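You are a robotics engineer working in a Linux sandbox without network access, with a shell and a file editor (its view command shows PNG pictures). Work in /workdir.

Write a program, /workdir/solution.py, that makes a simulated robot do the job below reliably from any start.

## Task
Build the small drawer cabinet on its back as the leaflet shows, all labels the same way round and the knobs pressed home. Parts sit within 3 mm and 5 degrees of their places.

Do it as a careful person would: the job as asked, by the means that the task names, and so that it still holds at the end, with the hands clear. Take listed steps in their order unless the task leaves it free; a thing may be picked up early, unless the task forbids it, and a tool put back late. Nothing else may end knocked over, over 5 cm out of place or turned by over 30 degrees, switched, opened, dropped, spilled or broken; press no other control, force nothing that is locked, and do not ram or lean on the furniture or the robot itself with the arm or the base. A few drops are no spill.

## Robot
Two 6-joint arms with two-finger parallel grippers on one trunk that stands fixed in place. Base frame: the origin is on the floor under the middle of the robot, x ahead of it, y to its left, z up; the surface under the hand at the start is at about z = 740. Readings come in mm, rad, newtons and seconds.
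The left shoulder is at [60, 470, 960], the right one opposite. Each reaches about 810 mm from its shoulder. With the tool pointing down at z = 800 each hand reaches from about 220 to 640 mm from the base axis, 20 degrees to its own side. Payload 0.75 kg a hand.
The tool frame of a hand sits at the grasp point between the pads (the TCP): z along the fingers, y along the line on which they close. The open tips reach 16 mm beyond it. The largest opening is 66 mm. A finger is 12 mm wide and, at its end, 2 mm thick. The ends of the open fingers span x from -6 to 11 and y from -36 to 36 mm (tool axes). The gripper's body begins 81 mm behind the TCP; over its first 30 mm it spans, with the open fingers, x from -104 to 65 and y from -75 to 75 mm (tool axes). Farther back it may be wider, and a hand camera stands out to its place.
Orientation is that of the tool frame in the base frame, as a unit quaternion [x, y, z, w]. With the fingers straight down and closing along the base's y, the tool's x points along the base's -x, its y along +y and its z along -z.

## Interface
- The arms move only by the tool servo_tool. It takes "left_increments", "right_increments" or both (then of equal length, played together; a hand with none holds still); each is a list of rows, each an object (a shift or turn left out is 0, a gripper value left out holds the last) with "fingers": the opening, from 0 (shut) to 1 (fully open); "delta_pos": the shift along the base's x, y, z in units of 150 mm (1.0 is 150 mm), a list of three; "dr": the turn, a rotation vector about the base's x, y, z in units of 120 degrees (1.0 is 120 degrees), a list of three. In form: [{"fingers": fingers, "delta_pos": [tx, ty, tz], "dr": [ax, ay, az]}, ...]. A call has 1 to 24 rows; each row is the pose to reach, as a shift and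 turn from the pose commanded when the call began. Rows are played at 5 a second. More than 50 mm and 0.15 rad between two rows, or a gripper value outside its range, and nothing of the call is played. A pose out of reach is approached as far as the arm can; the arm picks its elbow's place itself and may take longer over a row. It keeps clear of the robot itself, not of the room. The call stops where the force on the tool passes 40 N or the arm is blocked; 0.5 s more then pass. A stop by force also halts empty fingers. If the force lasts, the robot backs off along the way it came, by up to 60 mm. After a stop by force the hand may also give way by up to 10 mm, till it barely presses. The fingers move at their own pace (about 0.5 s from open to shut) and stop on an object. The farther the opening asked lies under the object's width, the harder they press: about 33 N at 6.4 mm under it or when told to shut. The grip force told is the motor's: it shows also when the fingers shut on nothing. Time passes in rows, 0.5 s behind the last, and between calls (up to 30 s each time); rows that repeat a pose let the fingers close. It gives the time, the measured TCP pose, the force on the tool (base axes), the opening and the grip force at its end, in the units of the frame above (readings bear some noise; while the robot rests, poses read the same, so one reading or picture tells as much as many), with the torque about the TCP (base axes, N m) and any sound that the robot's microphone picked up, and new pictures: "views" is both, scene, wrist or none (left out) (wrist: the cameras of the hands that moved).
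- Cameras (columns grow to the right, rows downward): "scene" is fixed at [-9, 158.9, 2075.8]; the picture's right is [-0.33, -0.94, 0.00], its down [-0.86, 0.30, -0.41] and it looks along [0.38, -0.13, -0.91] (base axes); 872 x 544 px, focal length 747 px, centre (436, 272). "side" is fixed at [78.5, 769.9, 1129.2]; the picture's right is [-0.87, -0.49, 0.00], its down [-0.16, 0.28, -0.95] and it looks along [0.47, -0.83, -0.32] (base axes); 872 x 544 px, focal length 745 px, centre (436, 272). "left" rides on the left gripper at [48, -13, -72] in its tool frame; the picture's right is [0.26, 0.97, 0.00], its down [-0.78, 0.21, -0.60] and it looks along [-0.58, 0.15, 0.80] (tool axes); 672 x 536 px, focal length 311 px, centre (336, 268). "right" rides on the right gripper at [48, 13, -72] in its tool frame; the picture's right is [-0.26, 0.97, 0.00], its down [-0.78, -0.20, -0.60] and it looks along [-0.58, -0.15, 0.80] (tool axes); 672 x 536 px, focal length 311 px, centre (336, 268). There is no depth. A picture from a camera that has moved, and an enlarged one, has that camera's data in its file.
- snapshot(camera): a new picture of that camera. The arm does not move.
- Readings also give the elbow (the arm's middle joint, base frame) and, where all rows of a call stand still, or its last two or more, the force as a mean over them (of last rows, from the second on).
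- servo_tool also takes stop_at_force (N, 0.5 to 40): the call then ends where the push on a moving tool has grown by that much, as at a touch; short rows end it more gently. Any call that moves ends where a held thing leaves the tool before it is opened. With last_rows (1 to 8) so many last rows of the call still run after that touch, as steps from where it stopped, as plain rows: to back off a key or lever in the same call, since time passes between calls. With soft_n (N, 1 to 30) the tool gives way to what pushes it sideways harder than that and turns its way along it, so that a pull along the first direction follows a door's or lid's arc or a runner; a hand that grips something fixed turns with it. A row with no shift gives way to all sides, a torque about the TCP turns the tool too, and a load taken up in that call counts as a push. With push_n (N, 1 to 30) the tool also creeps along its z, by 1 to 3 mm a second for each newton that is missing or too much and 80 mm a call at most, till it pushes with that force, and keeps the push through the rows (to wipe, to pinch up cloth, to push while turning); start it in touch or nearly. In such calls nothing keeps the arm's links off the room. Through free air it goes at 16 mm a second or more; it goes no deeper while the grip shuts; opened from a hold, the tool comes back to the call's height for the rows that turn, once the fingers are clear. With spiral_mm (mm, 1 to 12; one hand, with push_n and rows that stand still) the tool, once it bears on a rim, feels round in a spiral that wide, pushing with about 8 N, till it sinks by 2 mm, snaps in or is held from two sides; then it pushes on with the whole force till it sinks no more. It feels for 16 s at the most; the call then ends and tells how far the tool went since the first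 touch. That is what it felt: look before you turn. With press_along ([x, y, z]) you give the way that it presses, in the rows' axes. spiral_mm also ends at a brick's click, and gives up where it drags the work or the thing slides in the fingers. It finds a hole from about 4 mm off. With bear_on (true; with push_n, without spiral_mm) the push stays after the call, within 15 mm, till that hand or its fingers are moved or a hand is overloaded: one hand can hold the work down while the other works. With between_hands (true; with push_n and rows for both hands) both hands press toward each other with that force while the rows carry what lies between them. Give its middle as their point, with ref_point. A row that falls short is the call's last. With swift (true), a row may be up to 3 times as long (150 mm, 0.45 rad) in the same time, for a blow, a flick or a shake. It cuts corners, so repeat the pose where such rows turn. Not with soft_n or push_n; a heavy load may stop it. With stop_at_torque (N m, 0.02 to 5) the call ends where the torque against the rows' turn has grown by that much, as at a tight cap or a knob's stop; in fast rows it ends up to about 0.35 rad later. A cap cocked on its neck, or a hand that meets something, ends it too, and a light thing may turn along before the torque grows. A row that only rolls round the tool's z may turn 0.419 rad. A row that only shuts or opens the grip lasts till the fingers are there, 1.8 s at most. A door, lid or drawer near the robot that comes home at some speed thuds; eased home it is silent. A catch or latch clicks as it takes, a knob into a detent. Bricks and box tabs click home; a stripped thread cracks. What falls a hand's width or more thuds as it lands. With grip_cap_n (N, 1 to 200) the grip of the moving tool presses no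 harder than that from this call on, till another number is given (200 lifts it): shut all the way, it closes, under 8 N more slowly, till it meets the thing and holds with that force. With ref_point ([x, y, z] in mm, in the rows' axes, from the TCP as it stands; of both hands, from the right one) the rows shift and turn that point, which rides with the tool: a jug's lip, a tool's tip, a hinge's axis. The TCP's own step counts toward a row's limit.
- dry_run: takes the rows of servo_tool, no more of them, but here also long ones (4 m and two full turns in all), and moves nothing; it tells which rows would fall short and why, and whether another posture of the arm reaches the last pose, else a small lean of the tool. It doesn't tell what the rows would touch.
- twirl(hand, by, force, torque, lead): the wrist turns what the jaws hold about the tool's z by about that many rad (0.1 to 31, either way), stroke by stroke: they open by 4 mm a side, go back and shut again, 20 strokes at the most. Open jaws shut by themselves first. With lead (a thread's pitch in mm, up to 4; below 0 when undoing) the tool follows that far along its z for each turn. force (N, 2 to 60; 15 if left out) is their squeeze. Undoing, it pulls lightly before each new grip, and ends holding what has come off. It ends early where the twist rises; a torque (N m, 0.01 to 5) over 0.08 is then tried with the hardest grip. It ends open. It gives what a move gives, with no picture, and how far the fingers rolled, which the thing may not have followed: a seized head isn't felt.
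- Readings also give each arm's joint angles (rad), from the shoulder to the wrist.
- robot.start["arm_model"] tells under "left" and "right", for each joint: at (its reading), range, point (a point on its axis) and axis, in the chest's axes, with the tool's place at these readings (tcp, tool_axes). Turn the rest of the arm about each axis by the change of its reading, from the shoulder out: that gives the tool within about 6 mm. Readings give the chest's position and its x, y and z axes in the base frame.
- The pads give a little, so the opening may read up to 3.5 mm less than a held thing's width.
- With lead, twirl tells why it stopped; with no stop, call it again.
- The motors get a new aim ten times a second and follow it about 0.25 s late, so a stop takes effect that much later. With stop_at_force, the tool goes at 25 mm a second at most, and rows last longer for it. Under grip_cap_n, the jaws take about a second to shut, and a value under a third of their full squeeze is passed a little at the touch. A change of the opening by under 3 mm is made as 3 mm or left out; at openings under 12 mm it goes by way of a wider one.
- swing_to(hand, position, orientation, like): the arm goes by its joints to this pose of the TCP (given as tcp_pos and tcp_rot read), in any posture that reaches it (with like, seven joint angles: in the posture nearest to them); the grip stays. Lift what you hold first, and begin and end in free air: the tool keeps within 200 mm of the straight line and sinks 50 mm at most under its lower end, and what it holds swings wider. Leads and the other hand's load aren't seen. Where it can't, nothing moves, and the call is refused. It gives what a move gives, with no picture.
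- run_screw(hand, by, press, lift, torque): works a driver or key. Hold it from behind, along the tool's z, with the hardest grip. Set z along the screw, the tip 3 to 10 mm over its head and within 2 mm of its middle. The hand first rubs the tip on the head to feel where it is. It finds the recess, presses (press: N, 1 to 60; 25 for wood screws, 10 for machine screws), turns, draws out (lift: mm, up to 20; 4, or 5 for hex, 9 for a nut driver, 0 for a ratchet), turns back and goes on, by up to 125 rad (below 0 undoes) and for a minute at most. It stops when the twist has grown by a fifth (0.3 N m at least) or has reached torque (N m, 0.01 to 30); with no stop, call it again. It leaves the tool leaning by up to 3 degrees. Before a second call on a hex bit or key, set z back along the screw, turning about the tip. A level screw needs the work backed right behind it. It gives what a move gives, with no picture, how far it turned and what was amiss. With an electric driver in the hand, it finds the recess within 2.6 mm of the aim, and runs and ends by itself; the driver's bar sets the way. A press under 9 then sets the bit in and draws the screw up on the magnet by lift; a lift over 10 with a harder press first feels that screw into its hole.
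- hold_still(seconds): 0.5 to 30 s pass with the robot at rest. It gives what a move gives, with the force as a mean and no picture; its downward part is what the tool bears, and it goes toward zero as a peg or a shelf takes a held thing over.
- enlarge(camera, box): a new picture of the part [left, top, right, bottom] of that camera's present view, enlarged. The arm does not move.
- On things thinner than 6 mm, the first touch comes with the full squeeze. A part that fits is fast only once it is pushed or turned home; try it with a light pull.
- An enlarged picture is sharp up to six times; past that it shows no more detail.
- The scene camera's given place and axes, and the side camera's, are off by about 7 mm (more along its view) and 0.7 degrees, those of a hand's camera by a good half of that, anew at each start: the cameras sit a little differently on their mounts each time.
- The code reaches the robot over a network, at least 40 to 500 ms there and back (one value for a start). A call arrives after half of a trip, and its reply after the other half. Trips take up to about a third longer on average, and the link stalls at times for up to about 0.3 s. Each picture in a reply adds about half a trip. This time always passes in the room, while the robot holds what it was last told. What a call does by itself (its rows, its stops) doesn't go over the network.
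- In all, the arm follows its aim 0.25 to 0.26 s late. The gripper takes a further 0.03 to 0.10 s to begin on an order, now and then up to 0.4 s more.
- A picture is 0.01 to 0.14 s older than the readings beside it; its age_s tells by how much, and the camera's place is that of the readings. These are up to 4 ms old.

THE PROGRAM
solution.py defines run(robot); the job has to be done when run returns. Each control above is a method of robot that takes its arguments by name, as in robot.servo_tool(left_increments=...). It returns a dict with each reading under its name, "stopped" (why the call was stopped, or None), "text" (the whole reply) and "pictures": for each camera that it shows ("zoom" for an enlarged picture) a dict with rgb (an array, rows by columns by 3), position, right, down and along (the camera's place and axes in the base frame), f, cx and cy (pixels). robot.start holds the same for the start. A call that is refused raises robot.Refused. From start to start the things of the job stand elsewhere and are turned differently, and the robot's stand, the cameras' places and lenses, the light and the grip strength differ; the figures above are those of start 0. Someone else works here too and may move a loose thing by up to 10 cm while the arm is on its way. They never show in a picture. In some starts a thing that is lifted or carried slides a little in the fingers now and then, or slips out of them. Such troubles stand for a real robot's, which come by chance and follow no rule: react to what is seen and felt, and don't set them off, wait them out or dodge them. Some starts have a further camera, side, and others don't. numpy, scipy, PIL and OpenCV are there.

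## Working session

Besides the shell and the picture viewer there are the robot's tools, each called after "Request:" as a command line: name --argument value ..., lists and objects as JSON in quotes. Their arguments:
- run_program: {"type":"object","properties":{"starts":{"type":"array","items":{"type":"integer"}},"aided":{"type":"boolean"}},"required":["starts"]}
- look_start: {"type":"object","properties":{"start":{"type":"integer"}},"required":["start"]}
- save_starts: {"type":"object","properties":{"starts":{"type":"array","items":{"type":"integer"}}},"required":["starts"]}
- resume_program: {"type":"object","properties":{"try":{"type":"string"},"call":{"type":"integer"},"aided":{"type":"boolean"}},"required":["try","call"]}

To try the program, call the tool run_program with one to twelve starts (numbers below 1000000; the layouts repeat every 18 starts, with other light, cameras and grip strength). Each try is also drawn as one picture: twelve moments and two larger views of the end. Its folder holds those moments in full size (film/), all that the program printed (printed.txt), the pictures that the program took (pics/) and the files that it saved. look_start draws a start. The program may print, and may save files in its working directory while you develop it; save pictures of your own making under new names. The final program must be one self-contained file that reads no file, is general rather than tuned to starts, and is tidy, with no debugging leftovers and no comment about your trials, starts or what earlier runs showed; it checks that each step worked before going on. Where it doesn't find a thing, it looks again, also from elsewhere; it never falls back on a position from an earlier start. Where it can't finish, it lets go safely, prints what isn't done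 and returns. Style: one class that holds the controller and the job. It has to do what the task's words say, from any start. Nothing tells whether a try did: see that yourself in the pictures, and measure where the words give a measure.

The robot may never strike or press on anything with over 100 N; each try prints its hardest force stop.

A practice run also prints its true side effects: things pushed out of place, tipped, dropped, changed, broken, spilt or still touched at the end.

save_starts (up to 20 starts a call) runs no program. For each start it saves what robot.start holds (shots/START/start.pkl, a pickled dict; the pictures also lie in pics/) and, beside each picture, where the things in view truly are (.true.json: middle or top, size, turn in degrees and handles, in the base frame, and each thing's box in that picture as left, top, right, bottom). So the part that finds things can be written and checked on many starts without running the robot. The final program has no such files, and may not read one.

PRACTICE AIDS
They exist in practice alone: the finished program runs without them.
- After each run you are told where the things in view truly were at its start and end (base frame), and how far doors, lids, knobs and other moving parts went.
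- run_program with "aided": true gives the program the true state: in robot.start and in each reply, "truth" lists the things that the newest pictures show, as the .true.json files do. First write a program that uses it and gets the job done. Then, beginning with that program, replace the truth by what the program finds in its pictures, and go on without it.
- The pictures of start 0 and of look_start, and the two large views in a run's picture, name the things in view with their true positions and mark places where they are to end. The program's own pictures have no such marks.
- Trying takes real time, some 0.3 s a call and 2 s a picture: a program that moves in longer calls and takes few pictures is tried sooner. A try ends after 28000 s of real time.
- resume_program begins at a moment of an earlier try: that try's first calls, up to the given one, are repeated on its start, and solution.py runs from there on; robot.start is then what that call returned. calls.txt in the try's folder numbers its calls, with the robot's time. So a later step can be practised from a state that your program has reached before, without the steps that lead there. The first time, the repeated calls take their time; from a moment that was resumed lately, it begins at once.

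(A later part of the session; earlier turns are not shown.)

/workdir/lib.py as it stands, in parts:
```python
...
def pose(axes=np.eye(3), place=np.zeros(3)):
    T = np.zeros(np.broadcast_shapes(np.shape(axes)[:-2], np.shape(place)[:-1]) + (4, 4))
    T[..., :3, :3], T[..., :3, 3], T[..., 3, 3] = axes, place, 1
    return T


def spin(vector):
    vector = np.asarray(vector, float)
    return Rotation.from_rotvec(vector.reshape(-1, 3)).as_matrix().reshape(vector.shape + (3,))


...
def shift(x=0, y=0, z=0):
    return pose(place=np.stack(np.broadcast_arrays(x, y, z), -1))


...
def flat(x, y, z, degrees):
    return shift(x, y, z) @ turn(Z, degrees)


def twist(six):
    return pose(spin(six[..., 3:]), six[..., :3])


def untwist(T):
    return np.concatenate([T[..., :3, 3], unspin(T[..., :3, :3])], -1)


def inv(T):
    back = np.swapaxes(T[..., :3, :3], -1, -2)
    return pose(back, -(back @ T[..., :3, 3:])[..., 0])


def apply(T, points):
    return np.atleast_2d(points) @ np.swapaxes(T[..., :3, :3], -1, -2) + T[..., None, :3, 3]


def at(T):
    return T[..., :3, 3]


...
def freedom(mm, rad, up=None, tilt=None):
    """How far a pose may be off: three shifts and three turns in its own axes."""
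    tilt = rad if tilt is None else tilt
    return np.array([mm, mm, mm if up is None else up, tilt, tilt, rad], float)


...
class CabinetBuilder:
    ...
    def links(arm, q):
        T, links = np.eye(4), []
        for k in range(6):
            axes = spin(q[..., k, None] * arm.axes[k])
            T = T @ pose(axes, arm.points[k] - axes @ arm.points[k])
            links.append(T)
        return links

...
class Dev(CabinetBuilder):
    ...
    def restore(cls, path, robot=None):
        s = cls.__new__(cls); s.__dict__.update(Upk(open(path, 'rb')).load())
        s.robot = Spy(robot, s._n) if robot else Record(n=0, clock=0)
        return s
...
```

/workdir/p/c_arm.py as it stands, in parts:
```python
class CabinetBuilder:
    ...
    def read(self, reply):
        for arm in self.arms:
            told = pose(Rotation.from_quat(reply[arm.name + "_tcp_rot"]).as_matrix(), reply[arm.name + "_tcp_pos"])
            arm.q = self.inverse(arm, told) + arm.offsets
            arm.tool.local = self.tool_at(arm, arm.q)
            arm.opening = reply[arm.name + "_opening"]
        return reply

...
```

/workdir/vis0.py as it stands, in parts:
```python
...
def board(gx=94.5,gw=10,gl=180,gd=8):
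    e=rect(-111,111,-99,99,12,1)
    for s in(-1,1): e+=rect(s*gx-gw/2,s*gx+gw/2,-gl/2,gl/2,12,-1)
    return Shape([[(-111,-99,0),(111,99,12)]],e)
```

Request:
run_program --starts '[0,1,2,4,6,8,10,12,13,14,15,17]' --aided true

```text
start 0: the program ran to its end; ended at 173 s after 65 calls; force stops 0; side effects: none; picture: runs/015_start0/film.png
truly, at the start (base frame, mm): grooved back board middle [500.0, -9.0, 746.0], turned -81.0 degrees; housed side panel middle [470.0, 347.0, 796.0], turned 0.0 degrees; housed side panel middle [470.0, 203.0, 796.0], turned 0.0 degrees; slotted panel middle [470.0, 239.0, 792.0], turned 0.0 degrees; short upright middle [470.0, 311.0, 792.0], turned 0.0 degrees; plain panel middle [470.0, 383.0, 792.0], turned 0.0 degrees; plain panel middle [470.0, 275.0, 792.0], turned 0.0 degrees; plain panel middle [470.0, 167.0, 792.0], turned 0.0 degrees; red drawer box middle [551.0, -303.0, 796.0], turned -1.0 degrees; yellow drawer box middle [431.0, -216.0, 796.0], turned 179.0 degrees; green drawer box middle [429.0, -301.0, 796.0], turned -1.0 degrees; blue drawer box middle [553.0, -218.0, 796.0], turned -1.0 degrees; wide drawer box middle [540.0, -413.0, 796.0], turned 173.0 degrees; wooden knob middle [328.0, -68.0, 748.0], turned 19.0 degrees; wooden knob middle [338.0, -250.0, 758.0], turned 89.0 degrees; wooden knob middle [337.0, -300.0, 758.0], turned 89.0 degrees
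truly, at the end (base frame, mm): grooved back board middle [500.0, -9.0, 746.0], turned -81.0 degrees; housed side panel middle [470.0, 347.0, 796.0], turned 0.0 degrees; housed side panel middle [470.0, 203.0, 796.0], turned 0.0 degrees; slotted panel middle [470.0, 239.0, 792.0], turned 0.0 degrees; short upright middle [470.0, 311.0, 792.0], turned 0.0 degrees; plain panel middle [470.0, 383.0, 792.0], turned 0.0 degrees; plain panel middle [470.0, 275.0, 792.0], turned 0.0 degrees; plain panel middle [470.0, 167.0, 792.0], turned 0.0 degrees; red drawer box middle [551.0, -303.0, 796.0], turned -1.0 degrees; yellow drawer box middle [431.0, -216.0, 796.0], turned 179.0 degrees; green drawer box middle [429.0, -301.0, 796.0], turned -1.0 degrees; blue drawer box middle [553.0, -218.0, 796.0], turned -1.0 degrees; wide drawer box middle [540.0, -413.0, 796.0], turned 173.0 degrees; wooden knob middle [328.0, -68.0, 748.0], turned 19.0 degrees; wooden knob middle [338.0, -250.0, 758.0], turned 89.0 degrees; wooden knob middle [337.0, -300.0, 758.0], turned 89.0 degrees
[45 t=134 cpu=4] cal 16 2.9646558590972893 [500.15  -7.78 740.  ]
[65 t=172 cpu=5] checkpoint survey

start 1: the program ran to its end; ended at 189 s after 74 calls; force stops 0; side effects: none; picture: runs/015_start1/film.png
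truly, at the start (base frame, mm): grooved back board middle [434.0, -117.0, 746.0], turned -1.0 degrees; housed side panel middle [441.0, 247.0, 796.0], turned -6.0 degrees; housed side panel middle [426.0, 104.0, 796.0], turned -6.0 degrees; slotted panel middle [430.0, 140.0, 792.0], turned -6.0 degrees; short upright middle [437.0, 211.0, 792.0], turned -6.0 degrees; plain panel middle [444.0, 283.0, 792.0], turned -6.0 degrees; plain panel middle [433.0, 175.0, 792.0], turned -6.0 degrees; plain panel middle [423.0, 68.0, 792.0], turned -6.0 degrees; red drawer box middle [493.0, -405.0, 796.0], turned -4.0 degrees; yellow drawer box middle [378.0, -311.0, 796.0], turned 176.0 degrees; green drawer box middle [372.0, -396.0, 796.0], turned -4.0 degrees; blue drawer box middle [509.0, -315.0, 796.0], turned 80.0 degrees; wide drawer box middle [426.0, -485.0, 796.0], turned -4.0 degrees; wooden knob middle [287.0, -289.0, 758.0], turned 86.0 degrees; wooden knob middle [284.0, -339.0, 758.0], turned 86.0 degrees; wooden knob middle [280.0, -389.0, 758.0], turned 86.0 degrees
truly, at the end (base frame, mm): grooved back board middle [434.0, -117.0, 746.0], turned -1.0 degrees; housed side panel middle [441.0, 247.0, 796.0], turned -6.0 degrees; housed side panel middle [426.0, 104.0, 796.0], turned -6.0 degrees; slotted panel middle [430.0, 140.0, 792.0], turned -6.0 degrees; short upright middle [437.0, 211.0, 792.0], turned -6.0 degrees; plain panel middle [444.0, 283.0, 792.0], turned -6.0 degrees; plain panel middle [433.0, 175.0, 792.0], turned -6.0 degrees; plain panel middle [423.0, 68.0, 792.0], turned -6.0 degrees; red drawer box middle [493.0, -405.0, 796.0], turned -4.0 degrees; yellow drawer box middle [378.0, -311.0, 796.0], turned 176.0 degrees; green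 drawer box middle [372.0, -396.0, 796.0], turned -4.0 degrees; blue drawer box middle [509.0, -315.0, 796.0], turned 80.0 degrees; wide drawer box middle [426.0, -485.0, 796.0], turned -4.0 degrees; wooden knob middle [287.0, -289.0, 758.0], turned 86.0 degrees; wooden knob middle [284.0, -339.0, 758.0], turned 86.0 degrees; wooden knob middle [280.0, -389.0, 758.0], turned 86.0 degrees
[54 t=159 cpu=5] cal 16 4.331792329052099 [ 432.3  -113.07  740.  ]
[74 t=189 cpu=6] checkpoint survey

start 2: the program ran to its end; ended at 174 s after 70 calls; force stops 0; side effects: none; picture: runs/015_start2/film.png
truly, at the start (base frame, mm): grooved back board middle [475.0, -61.0, 746.0], turned -93.0 degrees; housed side panel middle [476.0, 298.0, 796.0], turned -5.0 degrees; housed side panel middle [463.0, 154.0, 796.0], turned -5.0 degrees; slotted panel middle [467.0, 190.0, 792.0], turned -5.0 degrees; short upright middle [473.0, 262.0, 792.0], turned -5.0 degrees; plain panel middle [480.0, 334.0, 792.0], turned -5.0 degrees; plain panel middle [470.0, 226.0, 792.0], turned -5.0 degrees; plain panel middle [460.0, 118.0, 792.0], turned -5.0 degrees; red drawer box middle [635.0, -341.0, 792.0], turned -159.0 degrees; yellow drawer box middle [424.0, -260.0, 796.0], turned -180.0 degrees; green drawer box middle [424.0, -345.0, 796.0], turned 0.0 degrees; blue drawer box middle [546.0, -260.0, 796.0], turned 0.0 degrees; wide drawer box middle [485.0, -430.0, 796.0], turned 0.0 degrees; wooden knob middle [302.0, -236.0, 752.0], turned 161.0 degrees; wooden knob middle [332.0, -295.0, 758.0], turned 90.0 degrees; wooden knob middle [332.0, -345.0, 758.0], turned 90.0 degrees
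truly, at the end (base frame, mm): grooved back board middle [475.0, -61.0, 746.0], turned -93.0 degrees; housed side panel middle [476.0, 298.0, 796.0], turned -5.0 degrees; housed side panel middle [463.0, 154.0, 796.0], turned -5.0 degrees; slotted panel middle [467.0, 190.0, 792.0], turned -5.0 degrees; short upright middle [473.0, 262.0, 792.0], turned -5.0 degrees; plain panel middle [480.0, 334.0, 792.0], turned -5.0 degrees; plain panel middle [470.0, 226.0, 792.0], turned -5.0 degrees; plain panel middle [460.0, 118.0, 792.0], turned -5.0 degrees; red drawer box middle [635.0, -341.0, 792.0], turned -159.0 degrees; yellow drawer box middle [424.0, -260.0, 796.0], turned -180.0 degrees; green drawer box middle [424.0, -345.0, 796.0], turned 0.0 degrees; blue drawer box middle [546.0, -260.0, 796.0], turned 0.0 degrees; wide drawer box middle [485.0, -430.0, 796.0], turned 0.0 degrees; wooden knob middle [302.0, -236.0, 752.0], turned 161.0 degrees; wooden knob middle [332.0, -295.0, 758.0], turned 90.0 degrees; wooden knob middle [332.0, -345.0, 758.0], turned 90.0 degrees
[51 t=151 cpu=5] cal 16 2.6793892571418785 [473.38 -60.45 740.  ]
[70 t=174 cpu=6] checkpoint survey

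start 4: the program ran to its end; ended at 175 s after 69 calls; force stops 0; side effects: none; picture: runs/015_start4/film.png
truly, at the start (base frame, mm): grooved back board middle [458.0, -2.0, 746.0], turned -80.0 degrees; housed side panel middle [470.0, 347.0, 796.0], turned 0.0 degrees; housed side panel middle [470.0, 203.0, 796.0], turned 0.0 degrees; slotted panel middle [470.0, 239.0, 792.0], turned 0.0 degrees; short upright middle [470.0, 311.0, 792.0], turned 0.0 degrees; plain panel middle [470.0, 383.0, 792.0], turned 0.0 degrees; plain panel middle [470.0, 275.0, 792.0], turned 0.0 degrees; plain panel middle [470.0, 167.0, 792.0], turned 0.0 degrees; red drawer box middle [649.0, -315.0, 791.0], turned 23.0 degrees; yellow drawer box middle [377.0, -175.0, 796.0], turned -5.0 degrees; green drawer box middle [409.0, -270.0, 796.0], turned -103.0 degrees; blue drawer box middle [550.0, -213.0, 796.0], turned -2.0 degrees; wide drawer box middle [528.0, -402.0, 796.0], turned -103.0 degrees; wooden knob middle [301.0, -187.0, 748.0], turned -171.0 degrees; wooden knob middle [335.0, -240.0, 758.0], turned 88.0 degrees; wooden knob middle [333.0, -290.0, 758.0], turned 88.0 degrees
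truly, at the end (base frame, mm): grooved back board middle [458.0, -2.0, 746.0], turned -80.0 degrees; housed side panel middle [470.0, 347.0, 796.0], turned 0.0 degrees; housed side panel middle [470.0, 203.0, 796.0], turned 0.0 degrees; slotted panel middle [470.0, 239.0, 792.0], turned 0.0 degrees; short upright middle [470.0, 311.0, 792.0], turned 0.0 degrees; plain panel middle [470.0, 383.0, 792.0], turned 0.0 degrees; plain panel middle [470.0, 275.0, 792.0], turned 0.0 degrees; plain panel middle [470.0, 167.0, 792.0], turned 0.0 degrees; red drawer box middle [649.0, -315.0, 791.0], turned 23.0 degrees; yellow drawer box middle [377.0, -175.0, 796.0], turned -5.0 degrees; green drawer box middle [409.0, -270.0, 796.0], turned -103.0 degrees; blue drawer box middle [550.0, -213.0, 796.0], turned -2.0 degrees; wide drawer box middle [528.0, -402.0, 796.0], turned -103.0 degrees; wooden knob middle [301.0, -187.0, 748.0], turned -171.0 degrees; wooden knob middle [335.0, -240.0, 758.0], turned 88.0 degrees; wooden knob middle [333.0, -290.0, 758.0], turned 88.0 degrees
[50 t=151 cpu=5] cal 16 5.216674772638736 [457.82   0.2  740.  ]
[69 t=175 cpu=6] checkpoint survey

start 6: the program ran to its end; ended at 152 s after 65 calls; force stops 0; side effects: none; picture: runs/015_start6/film.png
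truly, at the start (base frame, mm): grooved back board middle [456.0, 1.0, 746.0], turned -3.0 degrees; housed side panel middle [488.0, 346.0, 796.0], turned 2.0 degrees; housed side panel middle [494.0, 202.0, 796.0], turned 2.0 degrees; slotted panel middle [492.0, 238.0, 792.0], turned 2.0 degrees; short upright middle [489.0, 310.0, 792.0], turned 2.0 degrees; plain panel middle [487.0, 382.0, 792.0], turned 2.0 degrees; plain panel middle [491.0, 274.0, 792.0], turned 2.0 degrees; plain panel middle [495.0, 166.0, 792.0], turned 2.0 degrees; red drawer box middle [636.0, -191.0, 784.0], turned -91.0 degrees; yellow drawer box middle [426.0, -181.0, 796.0], turned 34.0 degrees; green drawer box middle [443.0, -310.0, 796.0], turned -166.0 degrees; blue drawer box middle [546.0, -210.0, 796.0], turned 0.0 degrees; wide drawer box middle [579.0, -396.0, 796.0], turned -176.0 degrees; wooden knob middle [332.0, -195.0, 758.0], turned 90.0 degrees; wooden knob middle [332.0, -245.0, 758.0], turned 90.0 degrees; wooden knob middle [332.0, -295.0, 758.0], turned 90.0 degrees
truly, at the end (base frame, mm): grooved back board middle [456.0, 1.0, 746.0], turned -3.0 degrees; housed side panel middle [488.0, 346.0, 796.0], turned 2.0 degrees; housed side panel middle [494.0, 202.0, 796.0], turned 2.0 degrees; slotted panel middle [492.0, 238.0, 792.0], turned 2.0 degrees; short upright middle [489.0, 310.0, 792.0], turned 2.0 degrees; plain panel middle [487.0, 382.0, 792.0], turned 2.0 degrees; plain panel middle [491.0, 274.0, 792.0], turned 2.0 degrees; plain panel middle [495.0, 166.0, 792.0], turned 2.0 degrees; red drawer box middle [636.0, -191.0, 784.0], turned -91.0 degrees; yellow drawer box middle [426.0, -181.0, 796.0], turned 34.0 degrees; green drawer box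 middle [443.0, -310.0, 796.0], turned -166.0 degrees; blue drawer box middle [546.0, -210.0, 796.0], turned 0.0 degrees; wide drawer box middle [579.0, -396.0, 796.0], turned -176.0 degrees; wooden knob middle [332.0, -195.0, 758.0], turned 90.0 degrees; wooden knob middle [332.0, -245.0, 758.0], turned 90.0 degrees; wooden knob middle [332.0, -295.0, 758.0], turned 90.0 degrees
[46 t=127 cpu=5] cal 16 1.816157889309541 [451.41   2.94 740.  ]
[65 t=152 cpu=5] checkpoint survey

start 8: the program ran to its end; ended at 154 s after 67 calls; force stops 0; side effects: none; picture: runs/015_start8/film.png
truly, at the start (base frame, mm): grooved back board middle [453.0, 4.0, 746.0], turned -94.0 degrees; housed side panel middle [470.0, 347.0, 796.0], turned 0.0 degrees; housed side panel middle [470.0, 203.0, 796.0], turned 0.0 degrees; slotted panel middle [470.0, 239.0, 792.0], turned 0.0 degrees; short upright middle [470.0, 311.0, 792.0], turned 0.0 degrees; plain panel middle [470.0, 383.0, 792.0], turned 0.0 degrees; plain panel middle [470.0, 275.0, 792.0], turned 0.0 degrees; plain panel middle [470.0, 167.0, 792.0], turned 0.0 degrees; red drawer box middle [546.0, -295.0, 796.0], turned 0.0 degrees; yellow drawer box middle [384.0, -122.0, 775.0], turned -140.0 degrees; green drawer box middle [424.0, -295.0, 796.0], turned 0.0 degrees; blue drawer box middle [546.0, -210.0, 796.0], turned 0.0 degrees; wide drawer box middle [466.0, -408.0, 796.0], turned -144.0 degrees; wooden knob middle [611.0, -135.0, 748.0], turned 9.0 degrees; wooden knob middle [295.0, -173.0, 749.0], turned 167.0 degrees; wooden knob middle [332.0, -295.0, 758.0], turned 90.0 degrees
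truly, at the end (base frame, mm): grooved back board middle [453.0, 4.0, 746.0], turned -94.0 degrees; housed side panel middle [470.0, 347.0, 796.0], turned 0.0 degrees; housed side panel middle [470.0, 203.0, 796.0], turned 0.0 degrees; slotted panel middle [470.0, 239.0, 792.0], turned 0.0 degrees; short upright middle [470.0, 311.0, 792.0], turned 0.0 degrees; plain panel middle [470.0, 383.0, 792.0], turned 0.0 degrees; plain panel middle [470.0, 275.0, 792.0], turned 0.0 degrees; plain panel middle [470.0, 167.0, 792.0], turned 0.0 degrees; red drawer box middle [546.0, -295.0, 796.0], turned 0.0 degrees; yellow drawer box middle [384.0, -122.0, 775.0], turned -140.0 degrees; green drawer box middle [424.0, -295.0, 796.0], turned 0.0 degrees; blue drawer box middle [546.0, -210.0, 796.0], turned 0.0 degrees; wide drawer box middle [466.0, -408.0, 796.0], turned -144.0 degrees; wooden knob middle [611.0, -135.0, 748.0], turned 9.0 degrees; wooden knob middle [295.0, -173.0, 749.0], turned 167.0 degrees; wooden knob middle [332.0, -295.0, 758.0], turned 90.0 degrees
[47 t=126 cpu=5] cal 16 4.134259360235961 [453.03   6.47 740.  ]
[67 t=153 cpu=6] checkpoint survey

start 10: the program ran to its end; ended at 210 s after 87 calls; force stops 0; side effects: none; picture: runs/015_start10/film.png
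truly, at the start (base frame, mm): grooved back board middle [506.0, -30.0, 746.0], turned -90.0 degrees; housed side panel middle [520.0, 297.0, 796.0], turned 0.0 degrees; housed side panel middle [520.0, 153.0, 796.0], turned 0.0 degrees; slotted panel middle [520.0, 189.0, 792.0], turned 0.0 degrees; short upright middle [520.0, 261.0, 792.0], turned 0.0 degrees; plain panel middle [520.0, 333.0, 792.0], turned 0.0 degrees; plain panel middle [520.0, 225.0, 792.0], turned 0.0 degrees; plain panel middle [520.0, 117.0, 792.0], turned 0.0 degrees; red drawer box middle [596.0, -360.0, 796.0], turned -2.0 degrees; yellow drawer box middle [521.0, -176.0, 771.0], turned 153.0 degrees; green drawer box middle [474.0, -356.0, 796.0], turned -2.0 degrees; blue drawer box middle [599.0, -275.0, 796.0], turned -2.0 degrees; wide drawer box middle [531.0, -443.0, 796.0], turned -2.0 degrees; wooden knob middle [386.0, -252.0, 758.0], turned 88.0 degrees; wooden knob middle [384.0, -302.0, 758.0], turned 88.0 degrees; wooden knob middle [382.0, -352.0, 758.0], turned 88.0 degrees
truly, at the end (base frame, mm): grooved back board middle [506.0, -30.0, 746.0], turned -90.0 degrees; housed side panel middle [520.0, 297.0, 796.0], turned 0.0 degrees; housed side panel middle [520.0, 153.0, 796.0], turned 0.0 degrees; slotted panel middle [520.0, 189.0, 792.0], turned 0.0 degrees; short upright middle [520.0, 261.0, 792.0], turned 0.0 degrees; plain panel middle [520.0, 333.0, 792.0], turned 0.0 degrees; plain panel middle [520.0, 225.0, 792.0], turned 0.0 degrees; plain panel middle [520.0, 117.0, 792.0], turned 0.0 degrees; red drawer box middle [596.0, -360.0, 796.0], turned -2.0 degrees; yellow drawer box middle [521.0, -176.0, 771.0], turned 153.0 degrees; green drawer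 box middle [474.0, -356.0, 796.0], turned -2.0 degrees; blue drawer box middle [599.0, -275.0, 796.0], turned -2.0 degrees; wide drawer box middle [531.0, -443.0, 796.0], turned -2.0 degrees; wooden knob middle [386.0, -252.0, 758.0], turned 88.0 degrees; wooden knob middle [384.0, -302.0, 758.0], turned 88.0 degrees; wooden knob middle [382.0, -352.0, 758.0], turned 88.0 degrees
[68 t=190 cpu=12] cal 13 5.593216147727257 [508.93 -36.57 740.  ]
[87 t=210 cpu=12] checkpoint survey

start 12: the program ran to its end; ended at 165 s after 69 calls; force stops 0; side effects: none; picture: runs/015_start12/film.png
truly, at the start (base frame, mm): grooved back board middle [526.0, -68.0, 746.0], turned -90.0 degrees; housed side panel middle [520.0, 297.0, 796.0], turned 0.0 degrees; housed side panel middle [520.0, 153.0, 796.0], turned 0.0 degrees; slotted panel middle [520.0, 189.0, 792.0], turned 0.0 degrees; short upright middle [520.0, 261.0, 792.0], turned 0.0 degrees; plain panel middle [520.0, 333.0, 792.0], turned 0.0 degrees; plain panel middle [520.0, 225.0, 792.0], turned 0.0 degrees; plain panel middle [520.0, 117.0, 792.0], turned 0.0 degrees; red drawer box middle [708.0, -381.0, 784.0], turned -107.0 degrees; yellow drawer box middle [493.0, -220.0, 796.0], turned 73.0 degrees; green drawer box middle [493.0, -345.0, 796.0], turned -106.0 degrees; blue drawer box middle [604.0, -267.0, 796.0], turned 0.0 degrees; wide drawer box middle [544.0, -438.0, 796.0], turned 0.0 degrees; wooden knob middle [389.0, -254.0, 758.0], turned 90.0 degrees; wooden knob middle [390.0, -304.0, 758.0], turned 90.0 degrees; wooden knob middle [390.0, -354.0, 758.0], turned 90.0 degrees
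truly, at the end (base frame, mm): grooved back board middle [526.0, -68.0, 746.0], turned -90.0 degrees; housed side panel middle [520.0, 297.0, 796.0], turned 0.0 degrees; housed side panel middle [520.0, 153.0, 796.0], turned 0.0 degrees; slotted panel middle [520.0, 189.0, 792.0], turned 0.0 degrees; short upright middle [520.0, 261.0, 792.0], turned 0.0 degrees; plain panel middle [520.0, 333.0, 792.0], turned 0.0 degrees; plain panel middle [520.0, 225.0, 792.0], turned 0.0 degrees; plain panel middle [520.0, 117.0, 792.0], turned 0.0 degrees; red drawer box middle [708.0, -381.0, 784.0], turned -107.0 degrees; yellow drawer box middle [493.0, -220.0, 796.0], turned 73.0 degrees; green drawer box middle [493.0, -345.0, 796.0], turned -106.0 degrees; blue drawer box middle [604.0, -267.0, 796.0], turned 0.0 degrees; wide drawer box middle [544.0, -438.0, 796.0], turned 0.0 degrees; wooden knob middle [389.0, -254.0, 758.0], turned 90.0 degrees; wooden knob middle [390.0, -304.0, 758.0], turned 90.0 degrees; wooden knob middle [390.0, -354.0, 758.0], turned 90.0 degrees
[50 t=141 cpu=5] cal 16 3.3548657842832723 [518.8  -66.35 740.  ]
[69 t=165 cpu=5] checkpoint survey

start 13: the program ran to its end; ended at 163 s after 68 calls; force stops 0; side effects: none; picture: runs/015_start13/film.png
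truly, at the start (base frame, mm): grooved back board middle [532.0, 3.0, 746.0], turned 8.0 degrees; housed side panel middle [489.0, 348.0, 796.0], turned -1.0 degrees; housed side panel middle [486.0, 204.0, 796.0], turned -1.0 degrees; slotted panel middle [487.0, 240.0, 792.0], turned -1.0 degrees; short upright middle [488.0, 312.0, 792.0], turned -1.0 degrees; plain panel middle [490.0, 384.0, 792.0], turned -1.0 degrees; plain panel middle [488.0, 276.0, 792.0], turned -1.0 degrees; plain panel middle [486.0, 168.0, 792.0], turned -1.0 degrees; red drawer box middle [665.0, -344.0, 763.0], turned -88.0 degrees; yellow drawer box middle [378.0, -95.0, 763.0], turned -180.0 degrees; green drawer box middle [424.0, -295.0, 796.0], turned 0.0 degrees; blue drawer box middle [545.0, -248.0, 796.0], turned 17.0 degrees; wide drawer box middle [485.0, -380.0, 796.0], turned 0.0 degrees; wooden knob middle [332.0, -195.0, 758.0], turned 90.0 degrees; wooden knob middle [332.0, -245.0, 758.0], turned 90.0 degrees; wooden knob middle [332.0, -295.0, 758.0], turned 90.0 degrees
truly, at the end (base frame, mm): grooved back board middle [532.0, 3.0, 746.0], turned 8.0 degrees; housed side panel middle [489.0, 348.0, 796.0], turned -1.0 degrees; housed side panel middle [486.0, 204.0, 796.0], turned -1.0 degrees; slotted panel middle [487.0, 240.0, 792.0], turned -1.0 degrees; short upright middle [488.0, 312.0, 792.0], turned -1.0 degrees; plain panel middle [490.0, 384.0, 792.0], turned -1.0 degrees; plain panel middle [488.0, 276.0, 792.0], turned -1.0 degrees; plain panel middle [486.0, 168.0, 792.0], turned -1.0 degrees; red drawer box middle [665.0, -344.0, 763.0], turned -88.0 degrees; yellow drawer box middle [378.0, -95.0, 763.0], turned -180.0 degrees; green drawer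 box middle [424.0, -295.0, 796.0], turned 0.0 degrees; blue drawer box middle [545.0, -248.0, 796.0], turned 17.0 degrees; wide drawer box middle [485.0, -380.0, 796.0], turned 0.0 degrees; wooden knob middle [332.0, -195.0, 758.0], turned 90.0 degrees; wooden knob middle [332.0, -245.0, 758.0], turned 90.0 degrees; wooden knob middle [332.0, -295.0, 758.0], turned 90.0 degrees
[49 t=137 cpu=5] cal 16 4.847250743378262 [531.99  -1.64 740.  ]
[68 t=163 cpu=6] checkpoint survey

start 14: the program ran to its end; ended at 161 s after 68 calls; force stops 0; side effects: none; picture: runs/015_start14/film.png
truly, at the start (base frame, mm): grooved back board middle [521.0, -64.0, 746.0], turned 84.0 degrees; housed side panel middle [499.0, 298.0, 796.0], turned -1.0 degrees; housed side panel middle [497.0, 154.0, 796.0], turned -1.0 degrees; slotted panel middle [498.0, 190.0, 792.0], turned -1.0 degrees; short upright middle [499.0, 262.0, 792.0], turned -1.0 degrees; plain panel middle [500.0, 334.0, 792.0], turned -1.0 degrees; plain panel middle [498.0, 226.0, 792.0], turned -1.0 degrees; plain panel middle [497.0, 118.0, 792.0], turned -1.0 degrees; red drawer box middle [691.0, -333.0, 763.0], turned 134.0 degrees; yellow drawer box middle [427.0, -266.0, 796.0], turned -178.0 degrees; green drawer box middle [430.0, -351.0, 796.0], turned 2.0 degrees; blue drawer box middle [560.0, -273.0, 796.0], turned 108.0 degrees; wide drawer box middle [473.0, -437.0, 796.0], turned 15.0 degrees; wooden knob middle [334.0, -254.0, 758.0], turned 92.0 degrees; wooden knob middle [336.0, -304.0, 758.0], turned 92.0 degrees; wooden knob middle [338.0, -354.0, 758.0], turned 92.0 degrees
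truly, at the end (base frame, mm): grooved back board middle [521.0, -64.0, 746.0], turned 84.0 degrees; housed side panel middle [499.0, 298.0, 796.0], turned -1.0 degrees; housed side panel middle [497.0, 154.0, 796.0], turned -1.0 degrees; slotted panel middle [498.0, 190.0, 792.0], turned -1.0 degrees; short upright middle [499.0, 262.0, 792.0], turned -1.0 degrees; plain panel middle [500.0, 334.0, 792.0], turned -1.0 degrees; plain panel middle [498.0, 226.0, 792.0], turned -1.0 degrees; plain panel middle [497.0, 118.0, 792.0], turned -1.0 degrees; red drawer box middle [691.0, -333.0, 763.0], turned 134.0 degrees; yellow drawer box middle [427.0, -266.0, 796.0], turned -178.0 degrees; green drawer box middle [430.0, -351.0, 796.0], turned 2.0 degrees; blue drawer box middle [560.0, -273.0, 796.0], turned 108.0 degrees; wide drawer box middle [473.0, -437.0, 796.0], turned 15.0 degrees; wooden knob middle [334.0, -254.0, 758.0], turned 92.0 degrees; wooden knob middle [336.0, -304.0, 758.0], turned 92.0 degrees; wooden knob middle [338.0, -354.0, 758.0], turned 92.0 degrees
[49 t=140 cpu=5] cal 16 3.098526827068504 [514.82 -61.37 740.  ]
[68 t=161 cpu=6] checkpoint survey

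start 15: the program ran to its end; ended at 196 s after 71 calls; force stops 0; side effects: none; picture: runs/015_start15/film.png
truly, at the start (base frame, mm): grooved back board middle [490.0, 3.0, 746.0], turned -5.0 degrees; housed side panel middle [466.0, 347.0, 796.0], turned 1.0 degrees; housed side panel middle [470.0, 203.0, 796.0], turned 1.0 degrees; slotted panel middle [469.0, 239.0, 792.0], turned 1.0 degrees; short upright middle [467.0, 311.0, 792.0], turned 1.0 degrees; plain panel middle [465.0, 383.0, 792.0], turned 1.0 degrees; plain panel middle [468.0, 275.0, 792.0], turned 1.0 degrees; plain panel middle [470.0, 167.0, 792.0], turned 1.0 degrees; red drawer box middle [546.0, -295.0, 796.0], turned 0.0 degrees; yellow drawer box middle [436.0, -195.0, 796.0], turned 68.0 degrees; green drawer box middle [424.0, -295.0, 796.0], turned 0.0 degrees; blue drawer box middle [546.0, -210.0, 796.0], turned 0.0 degrees; wide drawer box middle [503.0, -409.0, 796.0], turned 161.0 degrees; wooden knob middle [332.0, -195.0, 758.0], turned 90.0 degrees; wooden knob middle [301.0, -303.0, 753.0], turned 175.0 degrees; wooden knob middle [332.0, -295.0, 758.0], turned 90.0 degrees
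truly, at the end (base frame, mm): grooved back board middle [490.0, 3.0, 746.0], turned -5.0 degrees; housed side panel middle [466.0, 347.0, 796.0], turned 1.0 degrees; housed side panel middle [470.0, 203.0, 796.0], turned 1.0 degrees; slotted panel middle [469.0, 239.0, 792.0], turned 1.0 degrees; short upright middle [467.0, 311.0, 792.0], turned 1.0 degrees; plain panel middle [465.0, 383.0, 792.0], turned 1.0 degrees; plain panel middle [468.0, 275.0, 792.0], turned 1.0 degrees; plain panel middle [470.0, 167.0, 792.0], turned 1.0 degrees; red drawer box middle [546.0, -295.0, 796.0], turned 0.0 degrees; yellow drawer box middle [436.0, -195.0, 796.0], turned 68.0 degrees; green drawer box middle [424.0, -295.0, 796.0], turned 0.0 degrees; blue drawer box middle [546.0, -210.0, 796.0], turned 0.0 degrees; wide drawer box middle [503.0, -409.0, 796.0], turned 161.0 degrees; wooden knob middle [332.0, -195.0, 758.0], turned 90.0 degrees; wooden knob middle [301.0, -303.0, 753.0], turned 175.0 degrees; wooden knob middle [332.0, -295.0, 758.0], turned 90.0 degrees
[51 t=159 cpu=5] cal 16 2.338363853177481 [487.9    3.36 740.  ]
[71 t=196 cpu=6] checkpoint survey

start 17: the program ran to its end; ended at 140 s after 63 calls; force stops 0; side effects: none; picture: runs/015_start17/film.png
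truly, at the start (base frame, mm): grooved back board middle [447.0, -16.0, 746.0], turned -89.0 degrees; housed side panel middle [458.0, 347.0, 796.0], turned 9.0 degrees; housed side panel middle [480.0, 204.0, 796.0], turned 9.0 degrees; slotted panel middle [475.0, 240.0, 792.0], turned 9.0 degrees; short upright middle [463.0, 311.0, 792.0], turned 9.0 degrees; plain panel middle [452.0, 382.0, 792.0], turned 9.0 degrees; plain panel middle [469.0, 276.0, 792.0], turned 9.0 degrees; plain panel middle [486.0, 169.0, 792.0], turned 9.0 degrees; red drawer box middle [656.0, -313.0, 790.0], turned -172.0 degrees; yellow drawer box middle [437.0, -210.0, 796.0], turned 175.0 degrees; green drawer box middle [430.0, -294.0, 796.0], turned -5.0 degrees; blue drawer box middle [559.0, -219.0, 796.0], turned -5.0 degrees; wide drawer box middle [484.0, -384.0, 796.0], turned -5.0 degrees; wooden knob middle [347.0, -187.0, 758.0], turned 85.0 degrees; wooden knob middle [343.0, -237.0, 758.0], turned 85.0 degrees; wooden knob middle [339.0, -287.0, 758.0], turned 85.0 degrees
truly, at the end (base frame, mm): grooved back board middle [447.0, -16.0, 746.0], turned -89.0 degrees; housed side panel middle [458.0, 347.0, 796.0], turned 9.0 degrees; housed side panel middle [480.0, 204.0, 796.0], turned 9.0 degrees; slotted panel middle [475.0, 240.0, 792.0], turned 9.0 degrees; short upright middle [463.0, 311.0, 792.0], turned 9.0 degrees; plain panel middle [452.0, 382.0, 792.0], turned 9.0 degrees; plain panel middle [469.0, 276.0, 792.0], turned 9.0 degrees; plain panel middle [486.0, 169.0, 792.0], turned 9.0 degrees; red drawer box middle [656.0, -313.0, 790.0], turned -172.0 degrees; yellow drawer box middle [437.0, -210.0, 796.0], turned 175.0 degrees; green drawer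 box middle [430.0, -294.0, 796.0], turned -5.0 degrees; blue drawer box middle [559.0, -219.0, 796.0], turned -5.0 degrees; wide drawer box middle [484.0, -384.0, 796.0], turned -5.0 degrees; wooden knob middle [347.0, -187.0, 758.0], turned 85.0 degrees; wooden knob middle [343.0, -237.0, 758.0], turned 85.0 degrees; wooden knob middle [339.0, -287.0, 758.0], turned 85.0 degrees
[44 t=118 cpu=5] cal 16 3.3344095644358243 [444.51 -17.72 740.  ]
[63 t=140 cpu=6] checkpoint survey
```

```bash
cd /workdir; grep -h "cal \|FAIL\|STOP\|text" runs/01[5-9]*/printed.txt runs/02*/printed.txt
```

```text
[45 t=134 cpu=4] cal 16 2.9646558590972893 [500.15  -7.78 740.  ]
[54 t=159 cpu=5] cal 16 4.331792329052099 [ 432.3  -113.07  740.  ]
[68 t=190 cpu=12] cal 13 5.593216147727257 [508.93 -36.57 740.  ]
[50 t=141 cpu=5] cal 16 3.3548657842832723 [518.8  -66.35 740.  ]
[49 t=137 cpu=5] cal 16 4.847250743378262 [531.99  -1.64 740.  ]
[49 t=140 cpu=5] cal 16 3.098526827068504 [514.82 -61.37 740.  ]
[51 t=159 cpu=5] cal 16 2.338363853177481 [487.9    3.36 740.  ]
[44 t=118 cpu=5] cal 16 3.3344095644358243 [444.51 -17.72 740.  ]
[51 t=151 cpu=5] cal 16 2.6793892571418785 [473.38 -60.45 740.  ]
[50 t=151 cpu=5] cal 16 5.216674772638736 [457.82   0.2  740.  ]
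[46 t=127 cpu=5] cal 16 1.816157889309541 [451.41   2.94 740.  ]
[47 t=126 cpu=5] cal 16 4.134259360235961 [453.03   6.47 740.  ]grep: runs/02*/printed.txt: No such file or directory
```

```bash
cd /workdir && cat > an13.py <<'EOF'
from lib import *
import json,sys
def truth(n):
    T={}
    for f in glob.glob(f'shots/{n%18}/pics/*.true.json'):
        for t in json.load(open(f))['things']: T[(t['name'],tuple(t['centre']))]=t
    return list(T.values())
if __name__=='__main__':
  DS=[]
  for f in sorted(glob.glob('runs/015_*/ck_survey.pkl')):
    d=Dev.restore(f); n=int(f.split('start')[1].split('/')[0]); d._x=None
    b=[t for t in truth(n) if 'board' in t['name']][0]; DS.append((n,d,b))
  def grav(d,arm,q):
    L=d.links(arm,q); out=np.zeros(q.shape)
    ms=[(1,(arm.points[1]+arm.points[2])/2,0.8),(2,(arm.points[2]+arm.points[4])/2,0.9),(5,arm.points[5],0.9)]
    for j in range(6):
        a=L[j][...,:3,:3]@arm.axes[j]; p=apply(L[j],arm.points[j])[:,0]
        for k,c,m in ms:
            if k>=j: out[:,j]+=(np.cross(apply(L[k],c)[:,0]-p,[0,0,-9.81*m/1000])*a).sum(1)
    return out
  def solve(d,b,S,noise=(0.3,0.0012),known=False):
    groups=dict(off=[.03]*6,mount=freedom(2.5,.007,4),base=freedom(.7,.002,2,.003),grav=[1e-9]*6,scale=[1e-9]*6,link=[1e-9]*9,ltw=[1e-9]*9,sin=[1e-9]*12)
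    groups.update(S); sigma=np.concatenate(list(groups.values())); cuts=np.cumsum([len(v) for v in groups.values()])[:-1]; n=len(sigma)
    B0=d.board.local; data=[]
    for arm in d.arms:
        own=[s for s in d.sightings if s.arm is arm]; q=np.array([s.told for s in own])
        W=np.array([np.linalg.inv(np.linalg.cholesky(np.linalg.inv(s.weights.T@s.weights)-np.diag(freedom(0.3,0.0012)**2)+np.diag(freedom(*noise)**2))) for s in own])
        data.append((arm,q,grav(d,arm,q),np.array([s.seen for s in own]),W))
    def mis(x):
        out=[x[3:]]
        for k,(arm,q,g,seen,W) in enumerate(data):
            off,mount,base,gr,sc,link,ltw,sn=np.split(x[3+k*n:3+(k+1)*n]*sigma,cuts)
            qq=q+off+g*gr+sc*(q-[0.8,0.3,1.3,0,1.2,0])+sn[:6]*np.sin(q)+sn[6:]*np.cos(q)
            T=np.eye(4)
            for j in range(6):
                if j in(2,4,5):
                    i=(2,4,5).index(j); A=pose(place=arm.points[j]); T=T@A@twist(np.r_[link[3*i:3*i+3],ltw[3*i:3*i+3]])@inv(A)
                R=spin(qq[:,j,None]*arm.axes[j]); T=T@pose(R,arm.points[j]-R@arm.points[j])
            A=pose(place=arm.shoulder); C=A@twist(base)@inv(A)@T@arm.zero@arm.told_mount@twist(mount)
            out.append((W@untwist(inv(B0@flat(x[0],x[1],0,x[2])@seen)@C)[...,None]).ravel())
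        if known: out.append((at(B0@shift(x[0],x[1]))[:2]-b['centre'][:2])/0.3)
        return np.concatenate(out)
    r=least_squares(mis,np.zeros(3+2*n),max_nfev=6); x=r.x
    nll=r.cost+0.5*np.linalg.slogdet(r.jac.T@r.jac)[1]-sum(np.log(abs(np.linalg.det(W))).sum() for *_,W in data)
    return nll,at(B0@shift(x[0],x[1]))[:2]-b['centre'][:2],(x[3:].reshape(2,n)*sigma),cuts,np.sqrt((r.fun[2*n:]**2).mean())
  V={'plain':{},'base':dict(base=freedom(3,.005,3,.01)),'grav':dict(grav=[1e-9,.004,.004,.01,.01,1e-9]),'scale':dict(scale=[.01]*6),'link':dict(link=[1.5]*9),'ltw':dict(ltw=[.005]*9),'sin':dict(sin=[.007]*12)}
  V['all']={k:v for s in V.values() for k,v in s.items()}
  for name,S in V.items():
    R=[solve(d,b,S,known=True) for n,d,b in DS]; U=[solve(d,b,S) for n,d,b in DS]
    print(name,'nll',round(sum(r[0] for r in R)),'chi',np.mean([r[4] for r in R]).round(2),'free err',np.sqrt((np.array([u[1] for u in U])**2).mean(0)))
    if name in('all',):
        P=np.vstack([r[2] for r in R])
        for k,m,s in zip('off mount base grav scale link ltw sin'.split(),np.split(P.mean(0),R[0][3]),np.split(P.std(0),R[0][3])):
            f=np.where(s+abs(m)<0.08,1000,1); print('  ',k,'mean',m*f,'sd',s*f)
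EOF
time python an13.py
```

```text
plain nll -2217 chi 0.92 free err [3.36 3.02]
base nll -2413 chi 0.79 free err [3.35 3.  ]
grav nll -2151 chi 0.87 free err [3.52 3.21]
scale nll -2020 chi 0.86 free err [3.79 3.41]
link nll -2261 chi 0.79 free err [3.96 3.83]
ltw nll -2152 chi 0.86 free err [3.39 3.25]
sin nll -2033 chi 0.81 free err [3.78 3.25]
all nll -1916 chi 0.54 free err [3.65 3.43]
   off mean [-1.6  -1.21 -0.28  7.2  10.26  0.17] sd [13.01  6.91  5.83 36.37 15.52 42.45]
   mount mean [ 0.27  0.26 -1.34  0.02  1.67  1.2 ] sd [3.02 1.83 4.3  4.77 4.14 3.38]
   base mean [ 1.42 -0.27  0.67 -0.43  3.72  0.04] sd [2.26 2.18 2.34 3.9  4.63 0.36]
   grav mean [ 0.    0.09 -0.55 -0.79 -1.   -0.  ] sd [0.   0.62 1.05 2.92 3.23 0.  ]
   scale mean [ 0.17 -0.15  0.03 -0.31  0.47 -0.16] sd [2.26 2.68 1.78 1.38 1.15 0.56]
   link mean [ 0.03  0.06  0.17  0.06 -0.04  0.31  0.2  -0.04 -0.21] sd [0.14 0.99 0.62 0.71 0.3  0.56 0.71 0.3  0.42]
   ltw mean [ 0.31 -0.01 -0.2   0.29  0.28 -0.07 -0.03  0.05  0.04] sd [1.52 0.16 1.34 1.32 0.43 1.03 1.14 0.77 1.18]
   sin mean [-1.17 -0.41  0.   -0.42  0.66  0.2  -0.82 -0.82  0.07  0.56  0.02 -0.04] sd [2.26 1.02 1.63 1.22 1.01 2.05 1.61 1.93 0.9  1.99 0.84 0.62]
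real	1m31.871s
user	3m2.154s
sys	0m0.124s
```

```bash
cd /workdir && python - <<'EOF'
s=open('an13.py').read()
a=s.index("  V={'plain'")
s=s[:a]+'''  B=dict(base=freedom(3,.005,3,.008),off=[.015,.012,.012,.04,.025,.045],mount=freedom(2.5,.005,5))
  V={'base':(B,(0.3,0.0012)),'base lown':(B,(0.15,0.0006)),'base lown2':(B,(0.25,0.0004)),'+link':(dict(B,link=[.7]*9),(0.15,0.0006)),'+grav':(dict(B,grav=[1e-9,.001,.002,.005,.005,1e-9]),(0.15,0.0006)),'+scale':(dict(B,scale=[.002]*6),(0.15,0.0006)),'+ltw':(dict(B,ltw=[.0015]*9),(0.15,0.0006))}
  for name,(S,noise) in V.items():
    R=[solve(d,b,S,noise,known=True) for n,d,b in DS]
    print(name,'nll',round(sum(r[0] for r in R)),'chi',np.array([r[4] for r in R]).round(2))
    if name in('+link','+grav'):
        P=np.vstack([r[2] for r in R])
        for k,m,s in zip('off mount base grav scale link ltw sin'.split(),np.split(P.mean(0),R[0][3]),np.split(P.std(0),R[0][3])):
            f=np.where(s+abs(m)<0.08,1000,1)
            if s.max()>1e-7: print('  ',k,'mean',m*f,'sd',s*f)
'''
open('an13.py','w').write(s)
EOF
OMP_NUM_THREADS=1 python an13.py
```

```text
base nll -2471 chi [0.74 0.42 1.65 1.16 0.59 0.72 0.34 1.06 0.7  0.67 0.46 1.01]
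base lown nll -2303 chi [0.97 0.62 2.6  1.9  0.83 0.99 0.5  1.32 1.   0.92 0.7  1.42]
base lown2 nll -2366 chi [0.91 0.62 2.45 1.78 0.82 0.94 0.44 1.26 0.97 0.85 0.64 1.27]
+link nll -2395 chi [0.9  0.59 2.02 1.73 0.73 0.9  0.38 1.22 0.9  0.77 0.58 1.25]
   off mean [-3.27 -2.26 -1.92  7.93 10.86 -1.37] sd [11.13  7.93  6.02 37.41 17.33 45.14]
   mount mean [ 0.25  0.18 -1.21  0.07  1.77  1.28] sd [3.06 2.2  5.02 4.88 3.99 3.18]
   base mean [ 1.51 -0.21  0.73 -0.01  4.37  0.17] sd [2.97 2.46 2.11 5.57 6.18 1.28]
   link mean [-0.01  0.1  -0.04 -0.17 -0.    0.07 -0.06 -0.   -0.03] sd [0.15 0.94 0.24 0.57 0.18 0.31 0.62 0.18 0.12]
+grav nll -2284 chi [0.95 0.58 2.46 1.71 0.77 0.89 0.48 1.3  0.94 0.89 0.63 1.4 ]
   off mean [-2.89 -1.33 -1.25  8.28 11.2  -1.01] sd [11.39 10.49  7.81 37.65 17.24 45.52]
   mount mean [ 0.26  0.39 -1.56  0.01  1.74  1.25] sd [3.06 2.13 5.43 4.88 3.99 3.19]
   base mean [ 1.67 -0.18  0.69  1.12  4.49  0.18] sd [2.87 2.55 2.31 4.51 5.24 1.29]
   grav mean [ 0.   -0.08 -0.43 -0.38 -1.43 -0.  ] sd [0.   0.24 1.03 2.74 3.09 0.  ]
+scale nll -2292 chi [0.91 0.55 2.24 1.61 0.7  0.9  0.48 1.25 0.93 0.86 0.63 1.39]
+ltw nll -2327 chi [0.93 0.6  2.44 1.7  0.71 0.9  0.43 1.27 0.95 0.83 0.63 1.33]
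```

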